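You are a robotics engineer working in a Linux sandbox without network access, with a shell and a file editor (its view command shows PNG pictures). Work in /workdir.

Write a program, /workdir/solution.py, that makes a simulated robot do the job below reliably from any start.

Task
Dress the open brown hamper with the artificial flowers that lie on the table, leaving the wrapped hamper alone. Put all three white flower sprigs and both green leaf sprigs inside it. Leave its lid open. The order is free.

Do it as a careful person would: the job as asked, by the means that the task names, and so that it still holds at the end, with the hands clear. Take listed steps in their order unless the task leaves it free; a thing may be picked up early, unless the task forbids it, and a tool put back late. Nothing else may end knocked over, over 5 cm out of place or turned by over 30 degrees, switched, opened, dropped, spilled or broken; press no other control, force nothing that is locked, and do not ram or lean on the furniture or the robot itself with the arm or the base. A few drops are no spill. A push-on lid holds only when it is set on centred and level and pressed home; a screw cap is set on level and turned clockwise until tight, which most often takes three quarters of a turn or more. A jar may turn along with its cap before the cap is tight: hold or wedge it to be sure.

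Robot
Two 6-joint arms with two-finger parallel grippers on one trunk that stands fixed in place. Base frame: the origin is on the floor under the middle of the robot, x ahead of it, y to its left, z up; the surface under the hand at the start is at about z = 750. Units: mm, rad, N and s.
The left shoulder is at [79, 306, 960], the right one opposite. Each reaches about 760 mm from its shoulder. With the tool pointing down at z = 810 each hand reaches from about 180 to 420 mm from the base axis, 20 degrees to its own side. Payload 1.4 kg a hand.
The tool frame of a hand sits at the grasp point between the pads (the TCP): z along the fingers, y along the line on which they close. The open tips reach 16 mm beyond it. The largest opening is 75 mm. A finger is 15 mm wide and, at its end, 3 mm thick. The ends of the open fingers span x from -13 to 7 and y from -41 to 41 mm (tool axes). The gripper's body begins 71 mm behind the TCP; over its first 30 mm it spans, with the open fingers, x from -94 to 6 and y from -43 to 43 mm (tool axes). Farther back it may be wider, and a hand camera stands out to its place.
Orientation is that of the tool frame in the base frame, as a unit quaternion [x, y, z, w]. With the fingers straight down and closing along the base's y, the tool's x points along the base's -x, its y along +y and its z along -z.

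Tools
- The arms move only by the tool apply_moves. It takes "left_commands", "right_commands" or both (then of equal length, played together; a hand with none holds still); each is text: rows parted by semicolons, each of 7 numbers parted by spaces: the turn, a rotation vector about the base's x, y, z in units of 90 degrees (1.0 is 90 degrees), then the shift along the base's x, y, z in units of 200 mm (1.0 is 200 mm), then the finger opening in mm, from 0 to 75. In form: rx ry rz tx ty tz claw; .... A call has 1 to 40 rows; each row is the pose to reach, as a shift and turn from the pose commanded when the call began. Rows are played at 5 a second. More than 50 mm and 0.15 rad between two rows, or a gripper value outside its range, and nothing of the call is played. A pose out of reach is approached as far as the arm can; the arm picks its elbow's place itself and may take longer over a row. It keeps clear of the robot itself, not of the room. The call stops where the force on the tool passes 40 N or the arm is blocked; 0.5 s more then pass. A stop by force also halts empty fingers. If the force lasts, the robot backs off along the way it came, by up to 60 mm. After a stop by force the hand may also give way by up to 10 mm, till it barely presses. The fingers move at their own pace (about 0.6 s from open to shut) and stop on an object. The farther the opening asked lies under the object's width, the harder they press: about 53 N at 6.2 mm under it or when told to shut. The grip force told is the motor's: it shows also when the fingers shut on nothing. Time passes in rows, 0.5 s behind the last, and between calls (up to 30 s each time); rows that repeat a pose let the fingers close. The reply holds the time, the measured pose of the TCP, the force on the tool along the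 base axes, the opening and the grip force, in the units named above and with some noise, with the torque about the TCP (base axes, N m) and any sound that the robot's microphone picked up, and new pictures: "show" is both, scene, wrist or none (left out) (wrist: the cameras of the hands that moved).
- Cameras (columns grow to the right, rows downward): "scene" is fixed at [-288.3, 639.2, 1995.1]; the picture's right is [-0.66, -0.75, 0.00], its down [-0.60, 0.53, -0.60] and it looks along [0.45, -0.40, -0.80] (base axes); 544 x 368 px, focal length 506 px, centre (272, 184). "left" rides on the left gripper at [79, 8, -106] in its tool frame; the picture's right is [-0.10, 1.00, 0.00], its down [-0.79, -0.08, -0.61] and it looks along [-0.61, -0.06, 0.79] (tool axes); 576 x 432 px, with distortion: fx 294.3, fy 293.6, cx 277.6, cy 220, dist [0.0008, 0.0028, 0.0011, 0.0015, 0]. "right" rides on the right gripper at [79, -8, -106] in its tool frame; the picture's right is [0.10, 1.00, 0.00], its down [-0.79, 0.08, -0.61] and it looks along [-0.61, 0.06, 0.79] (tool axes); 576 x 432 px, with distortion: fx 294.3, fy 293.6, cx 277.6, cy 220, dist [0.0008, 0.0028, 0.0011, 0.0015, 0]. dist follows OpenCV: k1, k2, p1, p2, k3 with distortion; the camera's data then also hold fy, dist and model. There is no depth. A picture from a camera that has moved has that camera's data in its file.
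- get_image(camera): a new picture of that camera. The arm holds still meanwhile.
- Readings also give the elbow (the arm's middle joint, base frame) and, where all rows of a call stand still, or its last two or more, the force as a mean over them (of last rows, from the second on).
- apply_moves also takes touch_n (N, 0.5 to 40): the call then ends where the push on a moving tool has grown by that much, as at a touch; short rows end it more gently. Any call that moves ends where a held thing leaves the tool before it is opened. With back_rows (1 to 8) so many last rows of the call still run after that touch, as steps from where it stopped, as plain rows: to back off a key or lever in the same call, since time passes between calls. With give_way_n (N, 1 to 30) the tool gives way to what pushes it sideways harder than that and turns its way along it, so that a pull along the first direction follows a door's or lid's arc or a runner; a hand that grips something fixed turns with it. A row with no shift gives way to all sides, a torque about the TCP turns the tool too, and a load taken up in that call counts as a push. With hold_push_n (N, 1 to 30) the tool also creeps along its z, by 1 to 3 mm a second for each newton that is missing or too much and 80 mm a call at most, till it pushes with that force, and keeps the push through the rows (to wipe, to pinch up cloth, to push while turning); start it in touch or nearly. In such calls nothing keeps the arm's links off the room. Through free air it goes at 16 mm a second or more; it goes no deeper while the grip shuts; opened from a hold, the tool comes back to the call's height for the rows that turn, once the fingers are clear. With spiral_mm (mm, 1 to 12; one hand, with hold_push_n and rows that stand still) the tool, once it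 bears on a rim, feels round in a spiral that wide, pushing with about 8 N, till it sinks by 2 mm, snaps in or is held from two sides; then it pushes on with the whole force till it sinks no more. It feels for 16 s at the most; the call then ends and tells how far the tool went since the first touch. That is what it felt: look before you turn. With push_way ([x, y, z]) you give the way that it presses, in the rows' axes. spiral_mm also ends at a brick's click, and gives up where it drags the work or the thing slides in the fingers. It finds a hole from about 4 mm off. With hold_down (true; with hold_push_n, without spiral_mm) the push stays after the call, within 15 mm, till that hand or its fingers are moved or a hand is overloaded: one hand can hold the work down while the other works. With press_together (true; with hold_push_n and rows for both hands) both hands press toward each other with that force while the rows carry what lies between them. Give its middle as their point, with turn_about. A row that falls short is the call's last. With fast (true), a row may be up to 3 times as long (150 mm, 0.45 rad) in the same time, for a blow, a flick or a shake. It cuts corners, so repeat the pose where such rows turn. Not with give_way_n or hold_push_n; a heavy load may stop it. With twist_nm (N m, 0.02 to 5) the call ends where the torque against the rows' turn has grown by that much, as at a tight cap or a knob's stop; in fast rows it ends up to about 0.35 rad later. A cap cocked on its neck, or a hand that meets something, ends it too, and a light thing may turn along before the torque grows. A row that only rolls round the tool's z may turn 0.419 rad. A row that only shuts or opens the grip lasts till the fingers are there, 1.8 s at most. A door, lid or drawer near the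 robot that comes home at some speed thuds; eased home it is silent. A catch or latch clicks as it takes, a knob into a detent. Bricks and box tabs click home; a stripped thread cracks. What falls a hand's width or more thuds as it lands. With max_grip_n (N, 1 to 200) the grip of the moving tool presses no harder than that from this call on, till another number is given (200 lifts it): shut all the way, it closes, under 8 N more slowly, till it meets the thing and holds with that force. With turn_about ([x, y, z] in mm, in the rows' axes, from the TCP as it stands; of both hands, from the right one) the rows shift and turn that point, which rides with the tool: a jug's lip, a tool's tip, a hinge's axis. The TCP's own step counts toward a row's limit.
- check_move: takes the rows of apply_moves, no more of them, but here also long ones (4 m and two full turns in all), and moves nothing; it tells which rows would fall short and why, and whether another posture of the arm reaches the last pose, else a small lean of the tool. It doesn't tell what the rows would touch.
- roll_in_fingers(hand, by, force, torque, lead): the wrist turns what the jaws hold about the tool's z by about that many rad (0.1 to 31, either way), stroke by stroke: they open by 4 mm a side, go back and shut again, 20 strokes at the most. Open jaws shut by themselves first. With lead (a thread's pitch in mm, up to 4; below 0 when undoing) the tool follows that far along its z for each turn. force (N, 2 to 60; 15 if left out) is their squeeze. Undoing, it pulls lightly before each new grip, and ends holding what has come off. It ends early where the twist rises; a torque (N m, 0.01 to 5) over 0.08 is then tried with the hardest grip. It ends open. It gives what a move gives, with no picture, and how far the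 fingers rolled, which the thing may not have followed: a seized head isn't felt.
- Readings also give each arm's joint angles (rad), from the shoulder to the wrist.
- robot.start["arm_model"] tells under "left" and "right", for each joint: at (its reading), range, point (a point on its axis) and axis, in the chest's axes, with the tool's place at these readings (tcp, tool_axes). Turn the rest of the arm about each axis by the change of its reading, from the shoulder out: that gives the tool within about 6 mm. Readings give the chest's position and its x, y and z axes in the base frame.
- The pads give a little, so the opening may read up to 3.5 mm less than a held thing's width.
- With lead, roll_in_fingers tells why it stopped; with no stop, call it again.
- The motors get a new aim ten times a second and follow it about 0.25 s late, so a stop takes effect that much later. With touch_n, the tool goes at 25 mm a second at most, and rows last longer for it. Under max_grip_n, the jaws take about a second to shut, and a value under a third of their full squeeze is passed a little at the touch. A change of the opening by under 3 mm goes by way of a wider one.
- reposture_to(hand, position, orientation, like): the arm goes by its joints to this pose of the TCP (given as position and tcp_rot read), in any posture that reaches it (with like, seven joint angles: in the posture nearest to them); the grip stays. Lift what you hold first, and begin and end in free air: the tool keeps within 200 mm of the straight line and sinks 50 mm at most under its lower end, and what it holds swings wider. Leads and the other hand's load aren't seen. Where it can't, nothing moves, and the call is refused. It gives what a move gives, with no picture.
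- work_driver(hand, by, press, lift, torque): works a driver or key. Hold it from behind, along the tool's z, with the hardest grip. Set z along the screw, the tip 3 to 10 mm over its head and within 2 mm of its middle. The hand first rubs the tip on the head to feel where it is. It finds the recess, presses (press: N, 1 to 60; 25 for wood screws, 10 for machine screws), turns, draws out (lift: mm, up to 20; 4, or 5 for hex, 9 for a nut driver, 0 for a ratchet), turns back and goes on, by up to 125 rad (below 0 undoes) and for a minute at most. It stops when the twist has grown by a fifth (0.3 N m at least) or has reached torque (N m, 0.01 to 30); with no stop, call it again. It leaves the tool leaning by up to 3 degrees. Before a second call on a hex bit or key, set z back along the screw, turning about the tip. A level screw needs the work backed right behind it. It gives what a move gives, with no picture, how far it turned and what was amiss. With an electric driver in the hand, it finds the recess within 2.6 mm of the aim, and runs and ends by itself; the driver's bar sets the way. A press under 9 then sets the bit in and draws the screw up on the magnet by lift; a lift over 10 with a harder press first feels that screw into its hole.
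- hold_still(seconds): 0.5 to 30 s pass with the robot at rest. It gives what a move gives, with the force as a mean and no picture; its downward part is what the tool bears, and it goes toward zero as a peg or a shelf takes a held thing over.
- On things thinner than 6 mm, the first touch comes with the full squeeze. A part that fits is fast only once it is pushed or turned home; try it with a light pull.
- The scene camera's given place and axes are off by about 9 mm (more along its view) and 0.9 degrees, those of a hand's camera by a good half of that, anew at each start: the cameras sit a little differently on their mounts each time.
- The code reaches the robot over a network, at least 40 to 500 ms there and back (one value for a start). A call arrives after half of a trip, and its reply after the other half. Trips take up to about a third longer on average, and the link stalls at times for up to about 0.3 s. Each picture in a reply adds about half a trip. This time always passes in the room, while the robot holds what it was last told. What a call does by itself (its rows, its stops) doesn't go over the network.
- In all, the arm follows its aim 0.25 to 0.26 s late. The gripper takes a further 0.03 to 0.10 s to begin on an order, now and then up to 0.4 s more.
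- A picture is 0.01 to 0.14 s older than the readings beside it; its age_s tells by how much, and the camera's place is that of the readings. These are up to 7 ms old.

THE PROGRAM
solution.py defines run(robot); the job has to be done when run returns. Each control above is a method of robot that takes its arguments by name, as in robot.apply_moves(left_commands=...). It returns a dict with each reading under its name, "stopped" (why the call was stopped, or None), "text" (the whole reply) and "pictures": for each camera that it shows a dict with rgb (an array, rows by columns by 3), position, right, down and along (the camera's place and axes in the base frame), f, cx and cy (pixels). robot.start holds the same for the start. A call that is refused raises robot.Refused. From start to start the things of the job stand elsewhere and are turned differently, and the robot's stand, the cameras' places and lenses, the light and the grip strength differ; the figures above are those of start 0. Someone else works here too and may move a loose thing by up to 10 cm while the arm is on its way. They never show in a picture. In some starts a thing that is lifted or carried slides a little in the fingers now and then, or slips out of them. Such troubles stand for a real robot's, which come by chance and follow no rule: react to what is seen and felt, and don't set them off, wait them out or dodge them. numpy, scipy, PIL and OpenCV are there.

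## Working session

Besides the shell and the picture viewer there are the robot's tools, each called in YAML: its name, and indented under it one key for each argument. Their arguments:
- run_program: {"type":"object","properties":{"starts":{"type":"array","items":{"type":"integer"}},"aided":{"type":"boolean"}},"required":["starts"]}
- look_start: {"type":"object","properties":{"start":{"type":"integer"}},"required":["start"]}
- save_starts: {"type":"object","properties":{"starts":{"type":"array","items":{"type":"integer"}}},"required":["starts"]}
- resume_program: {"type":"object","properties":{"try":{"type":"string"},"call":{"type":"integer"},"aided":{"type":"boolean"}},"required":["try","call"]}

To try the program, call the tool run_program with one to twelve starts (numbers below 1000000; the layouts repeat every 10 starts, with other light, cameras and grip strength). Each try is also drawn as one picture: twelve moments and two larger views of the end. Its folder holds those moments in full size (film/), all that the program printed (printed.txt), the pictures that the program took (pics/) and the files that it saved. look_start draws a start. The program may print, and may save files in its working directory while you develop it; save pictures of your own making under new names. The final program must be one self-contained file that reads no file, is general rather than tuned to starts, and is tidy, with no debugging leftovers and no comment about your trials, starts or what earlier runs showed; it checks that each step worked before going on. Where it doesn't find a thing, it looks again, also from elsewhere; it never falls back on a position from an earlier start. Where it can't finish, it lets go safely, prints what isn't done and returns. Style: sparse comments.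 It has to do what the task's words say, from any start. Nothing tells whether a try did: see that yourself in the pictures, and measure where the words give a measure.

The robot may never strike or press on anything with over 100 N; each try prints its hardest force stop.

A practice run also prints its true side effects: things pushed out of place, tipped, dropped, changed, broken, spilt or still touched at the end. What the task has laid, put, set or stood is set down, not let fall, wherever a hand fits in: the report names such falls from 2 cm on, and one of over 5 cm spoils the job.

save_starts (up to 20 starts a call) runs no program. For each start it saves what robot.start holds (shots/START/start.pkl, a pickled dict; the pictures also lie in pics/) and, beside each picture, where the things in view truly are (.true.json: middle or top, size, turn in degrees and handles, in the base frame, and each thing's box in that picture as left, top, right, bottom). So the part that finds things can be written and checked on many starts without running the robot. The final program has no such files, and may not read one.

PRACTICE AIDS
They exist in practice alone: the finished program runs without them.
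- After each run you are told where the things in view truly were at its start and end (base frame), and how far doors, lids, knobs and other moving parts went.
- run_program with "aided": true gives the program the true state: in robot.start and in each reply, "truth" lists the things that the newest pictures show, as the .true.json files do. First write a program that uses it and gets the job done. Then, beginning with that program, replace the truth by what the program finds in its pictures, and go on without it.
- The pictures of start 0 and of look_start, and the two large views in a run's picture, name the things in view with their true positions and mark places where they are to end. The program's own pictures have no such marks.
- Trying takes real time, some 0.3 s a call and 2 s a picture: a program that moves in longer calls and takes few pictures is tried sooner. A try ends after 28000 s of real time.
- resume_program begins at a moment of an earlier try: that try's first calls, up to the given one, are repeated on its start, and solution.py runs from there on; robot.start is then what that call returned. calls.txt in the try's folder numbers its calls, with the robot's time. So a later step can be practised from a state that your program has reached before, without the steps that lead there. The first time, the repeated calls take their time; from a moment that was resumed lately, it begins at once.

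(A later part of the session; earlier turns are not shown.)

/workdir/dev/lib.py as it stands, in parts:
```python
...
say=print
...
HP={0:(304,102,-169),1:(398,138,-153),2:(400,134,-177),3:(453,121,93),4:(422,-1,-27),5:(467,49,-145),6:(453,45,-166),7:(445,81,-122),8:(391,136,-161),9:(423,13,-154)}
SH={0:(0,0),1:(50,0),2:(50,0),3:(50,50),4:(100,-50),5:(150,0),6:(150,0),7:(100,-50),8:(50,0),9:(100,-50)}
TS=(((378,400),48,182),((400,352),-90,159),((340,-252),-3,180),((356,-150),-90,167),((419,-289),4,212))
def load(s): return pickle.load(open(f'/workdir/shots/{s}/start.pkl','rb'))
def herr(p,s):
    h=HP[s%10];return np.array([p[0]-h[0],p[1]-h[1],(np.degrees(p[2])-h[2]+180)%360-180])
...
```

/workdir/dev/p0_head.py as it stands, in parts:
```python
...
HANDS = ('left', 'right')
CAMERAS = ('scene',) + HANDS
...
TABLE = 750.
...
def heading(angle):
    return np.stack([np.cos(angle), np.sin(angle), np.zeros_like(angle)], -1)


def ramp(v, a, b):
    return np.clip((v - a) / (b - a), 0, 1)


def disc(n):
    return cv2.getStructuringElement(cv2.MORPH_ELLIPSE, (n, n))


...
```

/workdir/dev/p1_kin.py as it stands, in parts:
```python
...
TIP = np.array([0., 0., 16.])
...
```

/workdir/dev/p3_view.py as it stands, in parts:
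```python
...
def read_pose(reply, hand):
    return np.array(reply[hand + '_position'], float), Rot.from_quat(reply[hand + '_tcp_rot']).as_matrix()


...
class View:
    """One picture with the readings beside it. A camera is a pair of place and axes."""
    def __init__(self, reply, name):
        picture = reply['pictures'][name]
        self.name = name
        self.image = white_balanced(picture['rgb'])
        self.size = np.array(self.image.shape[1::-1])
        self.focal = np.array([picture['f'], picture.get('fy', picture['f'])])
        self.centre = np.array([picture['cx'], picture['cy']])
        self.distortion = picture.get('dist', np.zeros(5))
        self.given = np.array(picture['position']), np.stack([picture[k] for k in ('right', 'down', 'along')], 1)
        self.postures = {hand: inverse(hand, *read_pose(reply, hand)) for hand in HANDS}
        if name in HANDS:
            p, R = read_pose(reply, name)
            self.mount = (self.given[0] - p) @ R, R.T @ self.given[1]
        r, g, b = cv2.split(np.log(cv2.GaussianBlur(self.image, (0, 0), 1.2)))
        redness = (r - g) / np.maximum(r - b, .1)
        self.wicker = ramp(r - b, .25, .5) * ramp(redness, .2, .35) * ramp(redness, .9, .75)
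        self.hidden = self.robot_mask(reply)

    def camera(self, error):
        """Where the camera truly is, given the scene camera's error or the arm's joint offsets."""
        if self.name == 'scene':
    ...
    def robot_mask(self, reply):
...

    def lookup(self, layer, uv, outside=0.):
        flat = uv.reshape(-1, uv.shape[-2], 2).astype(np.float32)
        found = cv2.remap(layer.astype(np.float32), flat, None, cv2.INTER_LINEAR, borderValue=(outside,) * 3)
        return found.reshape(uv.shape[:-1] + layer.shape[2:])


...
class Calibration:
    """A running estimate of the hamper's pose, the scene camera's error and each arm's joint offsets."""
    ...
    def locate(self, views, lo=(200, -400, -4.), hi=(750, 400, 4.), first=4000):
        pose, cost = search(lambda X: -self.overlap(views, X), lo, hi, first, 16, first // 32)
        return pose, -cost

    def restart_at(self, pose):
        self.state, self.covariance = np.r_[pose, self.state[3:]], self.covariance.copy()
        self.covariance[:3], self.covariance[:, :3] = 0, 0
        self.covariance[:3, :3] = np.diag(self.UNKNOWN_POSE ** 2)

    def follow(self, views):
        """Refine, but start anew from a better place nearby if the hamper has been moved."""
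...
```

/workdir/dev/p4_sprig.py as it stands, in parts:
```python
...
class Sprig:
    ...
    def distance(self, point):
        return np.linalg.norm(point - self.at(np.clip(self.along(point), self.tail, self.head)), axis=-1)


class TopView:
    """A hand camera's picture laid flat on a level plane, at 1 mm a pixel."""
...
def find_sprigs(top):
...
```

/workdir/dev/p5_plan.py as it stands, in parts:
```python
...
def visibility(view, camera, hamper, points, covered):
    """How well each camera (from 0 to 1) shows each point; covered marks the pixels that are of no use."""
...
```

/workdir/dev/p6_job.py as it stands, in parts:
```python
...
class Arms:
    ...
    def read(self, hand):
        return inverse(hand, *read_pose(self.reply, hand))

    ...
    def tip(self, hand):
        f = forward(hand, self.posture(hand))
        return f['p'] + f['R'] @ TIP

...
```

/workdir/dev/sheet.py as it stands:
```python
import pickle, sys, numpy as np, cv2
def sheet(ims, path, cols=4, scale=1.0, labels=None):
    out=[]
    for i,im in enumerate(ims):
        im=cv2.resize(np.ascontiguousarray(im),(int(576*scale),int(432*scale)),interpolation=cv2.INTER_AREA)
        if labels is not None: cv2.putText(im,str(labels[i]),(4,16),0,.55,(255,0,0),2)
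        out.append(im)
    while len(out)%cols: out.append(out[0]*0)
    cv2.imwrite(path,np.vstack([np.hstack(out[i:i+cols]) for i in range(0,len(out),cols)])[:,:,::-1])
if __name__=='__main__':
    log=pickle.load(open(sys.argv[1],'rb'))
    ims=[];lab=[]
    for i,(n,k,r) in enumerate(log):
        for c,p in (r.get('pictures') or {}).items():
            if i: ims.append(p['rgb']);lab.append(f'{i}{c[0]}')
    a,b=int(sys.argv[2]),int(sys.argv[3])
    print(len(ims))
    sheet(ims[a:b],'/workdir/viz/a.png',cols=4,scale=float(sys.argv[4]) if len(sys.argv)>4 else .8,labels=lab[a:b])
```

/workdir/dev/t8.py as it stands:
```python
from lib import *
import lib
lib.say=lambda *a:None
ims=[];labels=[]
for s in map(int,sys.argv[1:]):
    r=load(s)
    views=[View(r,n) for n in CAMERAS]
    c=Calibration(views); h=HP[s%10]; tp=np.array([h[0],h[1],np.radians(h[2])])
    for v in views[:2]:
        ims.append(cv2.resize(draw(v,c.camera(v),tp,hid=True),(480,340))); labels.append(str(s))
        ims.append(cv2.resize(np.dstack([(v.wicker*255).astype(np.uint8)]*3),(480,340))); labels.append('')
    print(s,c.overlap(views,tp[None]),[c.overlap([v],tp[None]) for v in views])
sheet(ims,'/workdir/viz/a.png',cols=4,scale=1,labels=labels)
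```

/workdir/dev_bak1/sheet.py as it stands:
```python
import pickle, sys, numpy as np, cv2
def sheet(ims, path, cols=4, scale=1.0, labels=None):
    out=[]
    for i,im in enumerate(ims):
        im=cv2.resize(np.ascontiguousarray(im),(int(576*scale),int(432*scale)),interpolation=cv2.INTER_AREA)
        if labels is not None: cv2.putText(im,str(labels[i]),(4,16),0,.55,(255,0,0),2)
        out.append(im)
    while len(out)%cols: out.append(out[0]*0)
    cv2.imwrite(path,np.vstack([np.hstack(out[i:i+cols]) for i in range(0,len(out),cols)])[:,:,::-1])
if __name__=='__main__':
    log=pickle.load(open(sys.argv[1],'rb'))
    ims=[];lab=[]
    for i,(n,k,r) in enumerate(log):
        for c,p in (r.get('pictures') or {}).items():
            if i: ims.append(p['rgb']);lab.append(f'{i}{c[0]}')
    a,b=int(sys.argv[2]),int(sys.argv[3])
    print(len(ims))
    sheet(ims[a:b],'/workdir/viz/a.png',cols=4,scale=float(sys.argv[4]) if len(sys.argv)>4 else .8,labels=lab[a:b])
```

View /workdir/viz/a.png

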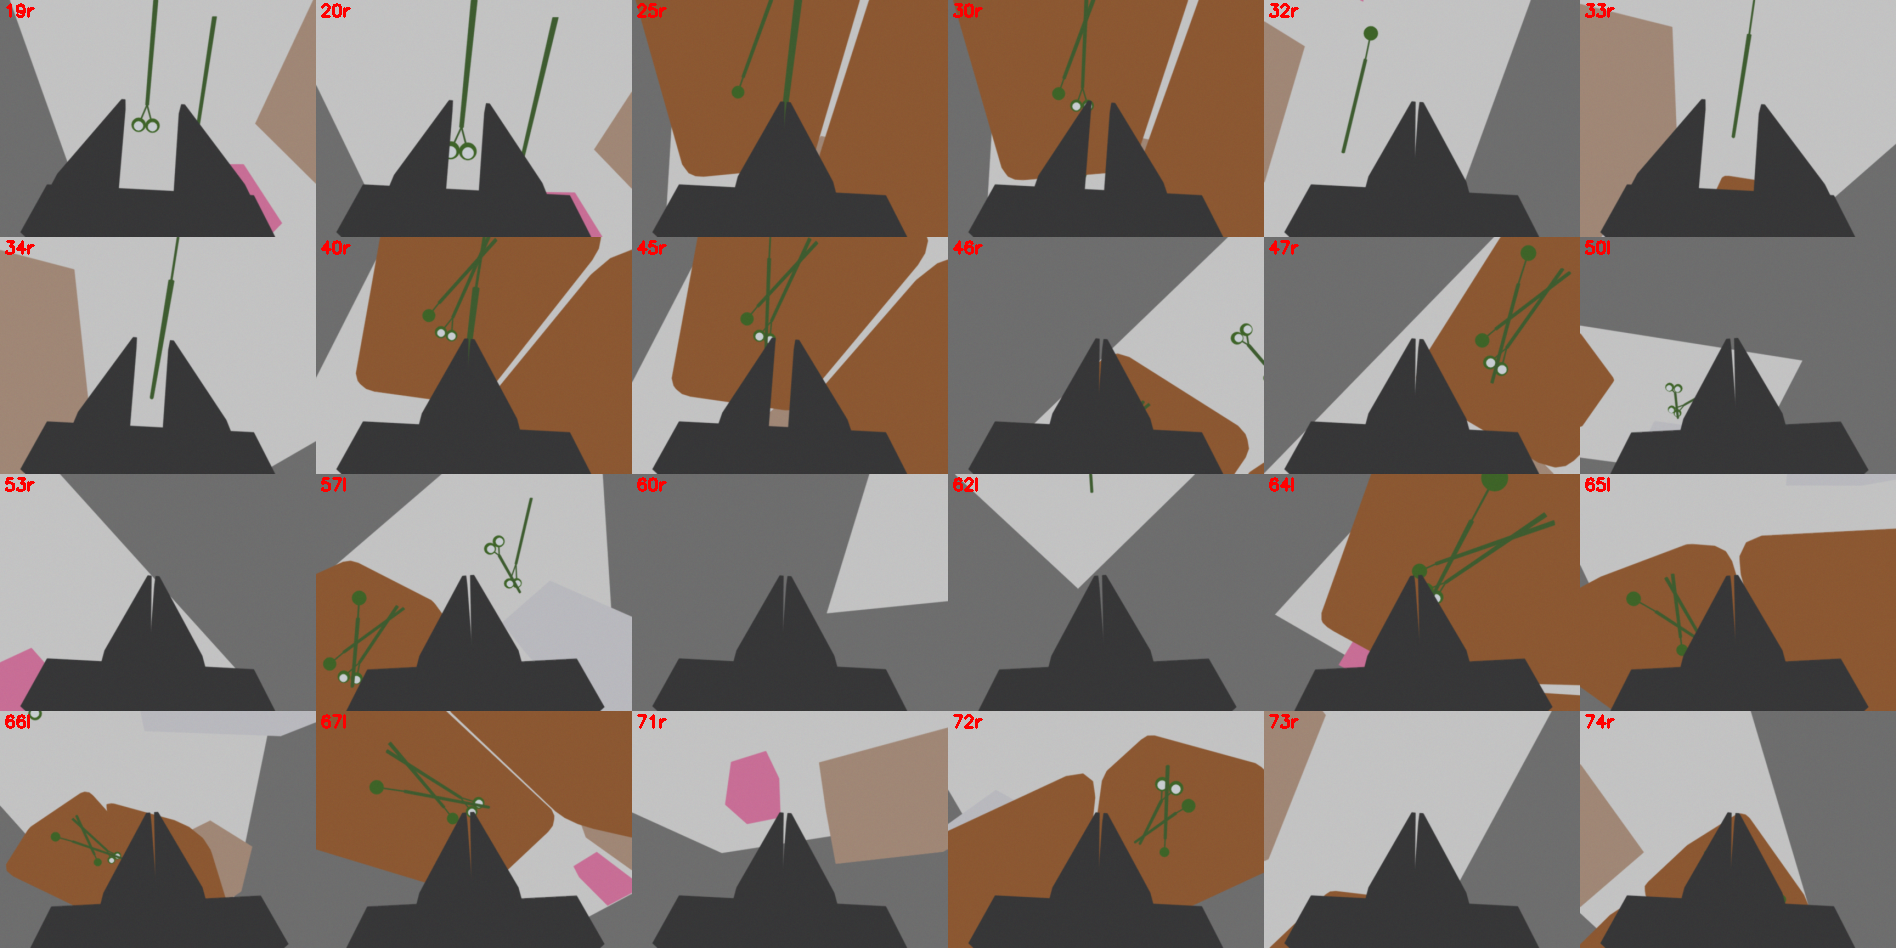

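```bash
cd /workdir/dev; export OMP_NUM_THREADS=1; ls ../runs | tr '\n' ' '; cat scan.py | head -30; cat > t10.py <<'E'
from lib import *
import lib,re,os
lib.say=lambda *a:None
rows=[]
for d in sorted(glob.glob('/workdir/runs/*/')):
    f=glob.glob(d+'**/log.pkl',recursive=True)
    if not f or not glob.glob(d+'**/say.txt',recursive=True): continue
    s=int(re.findall(r'\d+',os.path.basename(d[:-1]))[-1])
    if s<20: continue
    log=pickle.load(open(f[0],'rb')); h=HP[s%10]; tp=np.array([h[0],h[1],np.radians(h[2])])
    L={k:np.r_[c,TABLE]+np.r_[SH[s%10],0]+np.linspace(-l/2,l/2-45,9)[:,None]*heading(np.radians(y-90)) for k,(c,y,l) in enumerate(TS)}
    held={h:False for h in HANDS}
    for i,(n,k,r) in enumerate(log):
        for hd in HANDS:
            p,R=read_pose(r,hd); tip=p+R@TIP
            if k.get(hd+'_commands','x').endswith(' 0.00000') and tip[2]<TABLE+25 and L:
                j=min(L,key=lambda j:np.linalg.norm(L[j]-tip,axis=1).min())
                if np.linalg.norm(L[j]-tip,axis=1).min()<40 and not held[hd]: del L[j]; held[hd]=True
            if tip[2]>TABLE+60: held[hd]=False
            if hd in (r.get('pictures') or {}) and L:
                v=View(r,hd); cam=v.given
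                vis={j:visibility(v,cam,tp,P,v.hidden) for j,P in L.items()}
                if max((x>0).mean() for x in vis.values())<.8: continue
                fs=find_sprigs(TopView(v,cam,TABLE))
                for j,P in L.items():
                    if (vis[j]>0).mean()>.8:
                        ok=any(sp.distance(P[4])<45 and abs(np.sin(sp.angle-np.radians(TS[j][1]-90)))<.25 for sp in fs)
                        rows.append((s,i,j,np.linalg.norm(P[4]-cam[0]),np.median(vis[j]),ok))
rows=np.array(rows); pickle.dump(rows,open('/tmp/rows.pkl','wb'))
for lo,hi in ((0,200),(200,250),(250,300),(300,340),(340,380),(380,420),(420,460),(460,520)):
    m=(rows[:,3]>=lo)&(rows[:,3]<hi); print(lo,hi,m.sum(),rows[m,5].mean().round(2) if m.any() else '')
for lo in np.arange(0,1.01,.2):
    m=(rows[:,4]>=lo)&(rows[:,4]<lo+.2); print(round(lo,1),m.sum(),rows[m,5].mean().round(2) if m.any() else '')
print(rows[(rows[:,5]==0)&(rows[:,4]>.3)])
E
timeout 560 python3 t10.py
```

```text
002_start0 003_start5 004_start0 005_start1 005_start2 005_start3 005_start4 006_start21 006_start23 006_start25 006_start27 007_start32 007_start34 007_start36 007_start37 007_start38 007_start39 008_start27 008_start40 008_start43 008_start45 import sys,re,glob,pickle,numpy as np
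for d in sys.argv[1:]:
    T=open(d+'/say.txt').read().splitlines()
    L=pickle.load(open(d+'/log.pkl','rb'))
    odd=[]
    for l in T:
        m=re.search(r'again \(array\(\[(.*?)\]\), (-?\d+)',l)
        if m and (np.abs([float(v) for v in m[1].split(',')]).max()>13 or abs(int(m[2]))>5): odd.append(l[:70])
        if 'again None' in l or 'moved?' in l or 'STOP' in l: odd.append(l[:170])
    heard=[(i,l) for i,(n,k,r) in enumerate(L) for l in r['text'].splitlines() if 'heard' in l or 'out of reach' in l]
    g=[float(l.split()[3]) for l in T if '] grip' in l]
    downs=[l for l in T if '] down' in l]
    z=[float(re.findall(r'\[([^\[\]]*)\]',l)[1].split()[2]) for l in downs]
    F=max(np.linalg.norm(r[h+'_ft_force']) for n,k,r in L for h in('left','right'))
    print(d,'grips',g,'z',[round(v) for v in z if v<45],'laid',[int(l.split()[-1]) for l in T if '] laid' in l],'minshare',min(float(re.search(r'share (\S+)',l)[1]) for l in T if 'share' in l),'F%.0f'%F,'pics',sum(len(r['pictures']) for n,k,r in L),odd,heard)
0 200 0 
200 250 45 1.0
250 300 46 1.0
300 340 79 1.0
340 380 12 1.0
380 420 0 
420 460 4 1.0
460 520 5 0.6
0.0 5 0.6
0.2 8 1.0
0.4 2 1.0
0.6 20 1.0
0.8 30 1.0
1.0 126 1.0
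[]
```

```bash
cd /workdir/dev; export OMP_NUM_THREADS=1; cat > t11.py <<'E'
from lib import *
import lib
lib.say=lambda *a:None
ims=[];labels=[]
def plain(v):
    L=np.log(cv2.GaussianBlur(v.image,(0,0),.8)); g=L.mean(-1)
    rough=cv2.blur(np.abs(g-cv2.GaussianBlur(g,(0,0),2.5)),(9,9))
    chroma=cv2.blur(np.ptp(L,axis=-1),(7,7))
    return ramp(rough,.05,.025)*ramp(chroma,.2,.1)
for s in map(int,sys.argv[1:]):
    r=load(s)
    v=View(r,'scene')
    ims.append(v.image.clip(0,255).astype(np.uint8)); labels.append(str(s))
    ims.append((np.dstack([v.wicker,plain(v),v.hidden])*255).astype(np.uint8)); labels.append('')
sheet(ims,'/workdir/viz/a.png',cols=4,scale=.85,labels=labels)
E
python3 t11.py 123 153 140 118 101 120 135 141
```

```text
(no output)
```

View /workdir/viz/a.png

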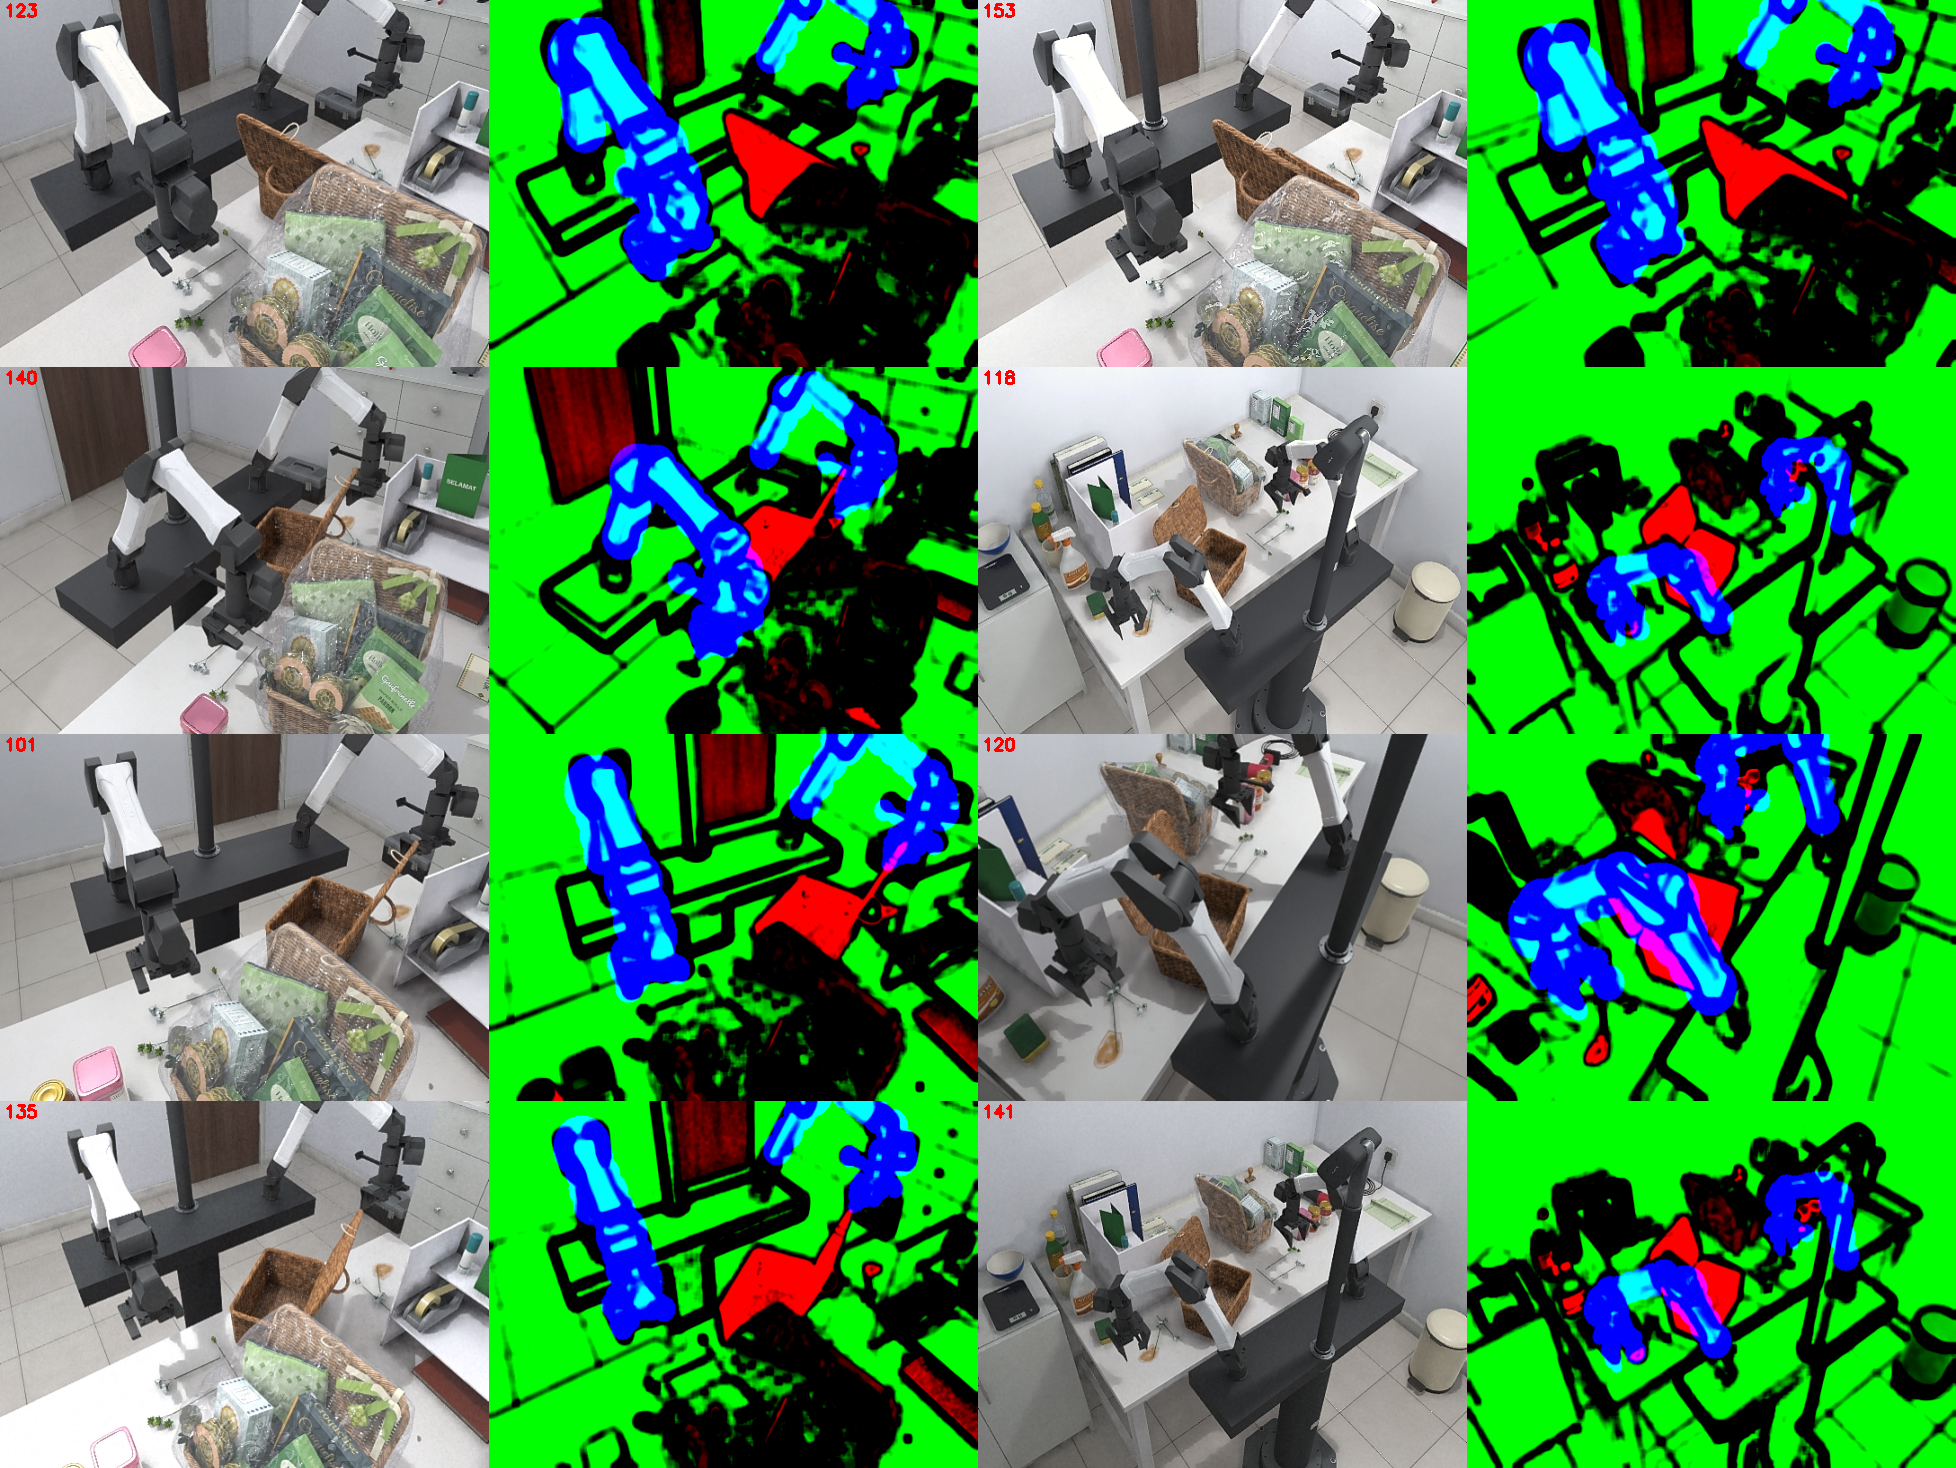

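```bash
cd /workdir/dev; export OMP_NUM_THREADS=1; python3 - <<'E'
s=open('p3_view.py').read()
s=s.replace("""        self.hidden = self.robot_mask(reply)
""","""        self.hidden = self.robot_mask(reply)
        if name == 'scene':
            self.hidden |= self.clutter_mask()
""")
s=s.replace("""    def lookup(self, layer""","""    def clutter_mask(self):
        \"\"\"Large patterned or coloured things other than wicker: the hamper may be behind them.\"\"\"
        colour = np.log(cv2.GaussianBlur(self.image, (0, 0), .8))
        shade = colour.mean(-1)
        rough = cv2.blur(np.abs(shade - cv2.GaussianBlur(shade, (0, 0), 2.5)), (9, 9)) > .03
        busy = (rough | (cv2.blur(np.ptp(colour, axis=-1), (7, 7)) > .13)) & (self.wicker < .5)
        return cv2.morphologyEx(cv2.medianBlur(busy.astype(np.uint8), 9), cv2.MORPH_OPEN, disc(31)) > 0

    def lookup(self, layer""")
open('p3_view.py','w').write(s)
E
cat > t7.py <<'E'
from lib import *
import lib
lib.say=lambda *a:None
S=list(range(20))+list(range(100,160))
for s in S[int(sys.argv[1])::2]:
    r=load(s); t=time.time()
    views=[View(r,n) for n in CAMERAS]
    c=Calibration(views); pose,score=c.locate(views); c.restart_at(pose); share=c.follow(views)
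    e=herr(c['hamper'],s)
    print(s,herr(pose,s),e,'score %.2f share %.2f'%(score,share),np.sqrt(np.diag(c.covariance)[:3])*[1,1,57],'BAD'*int(np.hypot(*e[:2])>20 or abs(e[2])>3),flush=True)
E
python3 t7.py 0 > /tmp/a0.txt & python3 t7.py 1 > /tmp/a1.txt; wait; cat /tmp/a0.txt /tmp/a1.txt | sort -n | awk '/BAD/ || /share 0.[0-7]/ || /score 0.[01]/'; python3 t8.py 123 140 120 141
```

```text
2 [-0.4  1.  -6.2] [12.5 -1.7 -0.1] score 1.09 share 0.79 [6.5 5.7 1.7] 
13 [-11.7  14.7 -15.1] [-5.2 17.1 -6.1] score 0.12 share 0.90 [11.2 12.7  4.2] BAD
100 [ 10.  -29.    8.3] [ 12.  -12.8   0.3] score 0.43 share 0.76 [9.  9.2 1.6] 
102 [ 3.2 -1.9  0.6] [0.4 0.4 1.7] score 1.03 share 0.77 [9.  5.9 1.9] 
107 [-2.1 -9.7  1.5] [-4.5 -6.   0.4] score 0.33 share 0.79 [7.9 7.3 1.4] 
113 [-23.9   4.1   0.8] [-23.3   4.4   0.5] score 0.49 share 0.88 [8.1 8.1 1. ] BAD
118 [58.1 -0.8  9.4] [46.6 -0.4  1.2] score 0.40 share 0.77 [12.4 11.3  1.6] BAD
120 [ 25.2 -22.    1.7] [ 12.5 -15.6   0.7] score 0.26 share 0.79 [8.7 8.8 2.1] 
127 [ 1.5 -2.5 -8.8] [-3.3 -0.2  0. ] score 0.44 share 0.77 [7.2 7.  1.1] 
133 [-34.7  -7.2   1.1] [-26.9  -3.3  -0.3] score 0.48 share 0.87 [8.  8.1 0.9] BAD
137 [-7.2  0.3  2.3] [-2.7  5.5 -0.1] score 0.31 share 0.78 [8.1 7.  1.5] 
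138 [-17.  -17.5   0.6] [ -7.8 -15.4  -0.5] score 0.35 share 0.78 [8.8 9.1 1. ] 
140 [-35.7   0.7 -18.7] [-32.4  -1.4 -11.8] score 0.17 share 0.87 [12.9 12.1  4.9] BAD
150 [21.6 -9.7 -8.8] [  4.3 -10.6  -2. ] score 0.41 share 0.79 [8.7 9.3 1.6] 
152 [-21.1  -1.4   0.7] [-18.6   3.   -0.7] score 0.80 share 0.68 [7.9 5.7 1.4] 
153 [-14.1  -5.7   6.2] [-8.5 -2.7 -0.3] score 0.19 share 0.86 [10.9  9.4  2. ] 
123 [0.2] [array([0.1]), array([0.]), array([-0.])]
140 [0.1] [array([0.1]), array([0.]), array([0.])]
120 [0.2] [array([0.1]), array([0.]), array([0.])]
141 [0.2] [array([0.2]), array([0.]), array([0.])]
```

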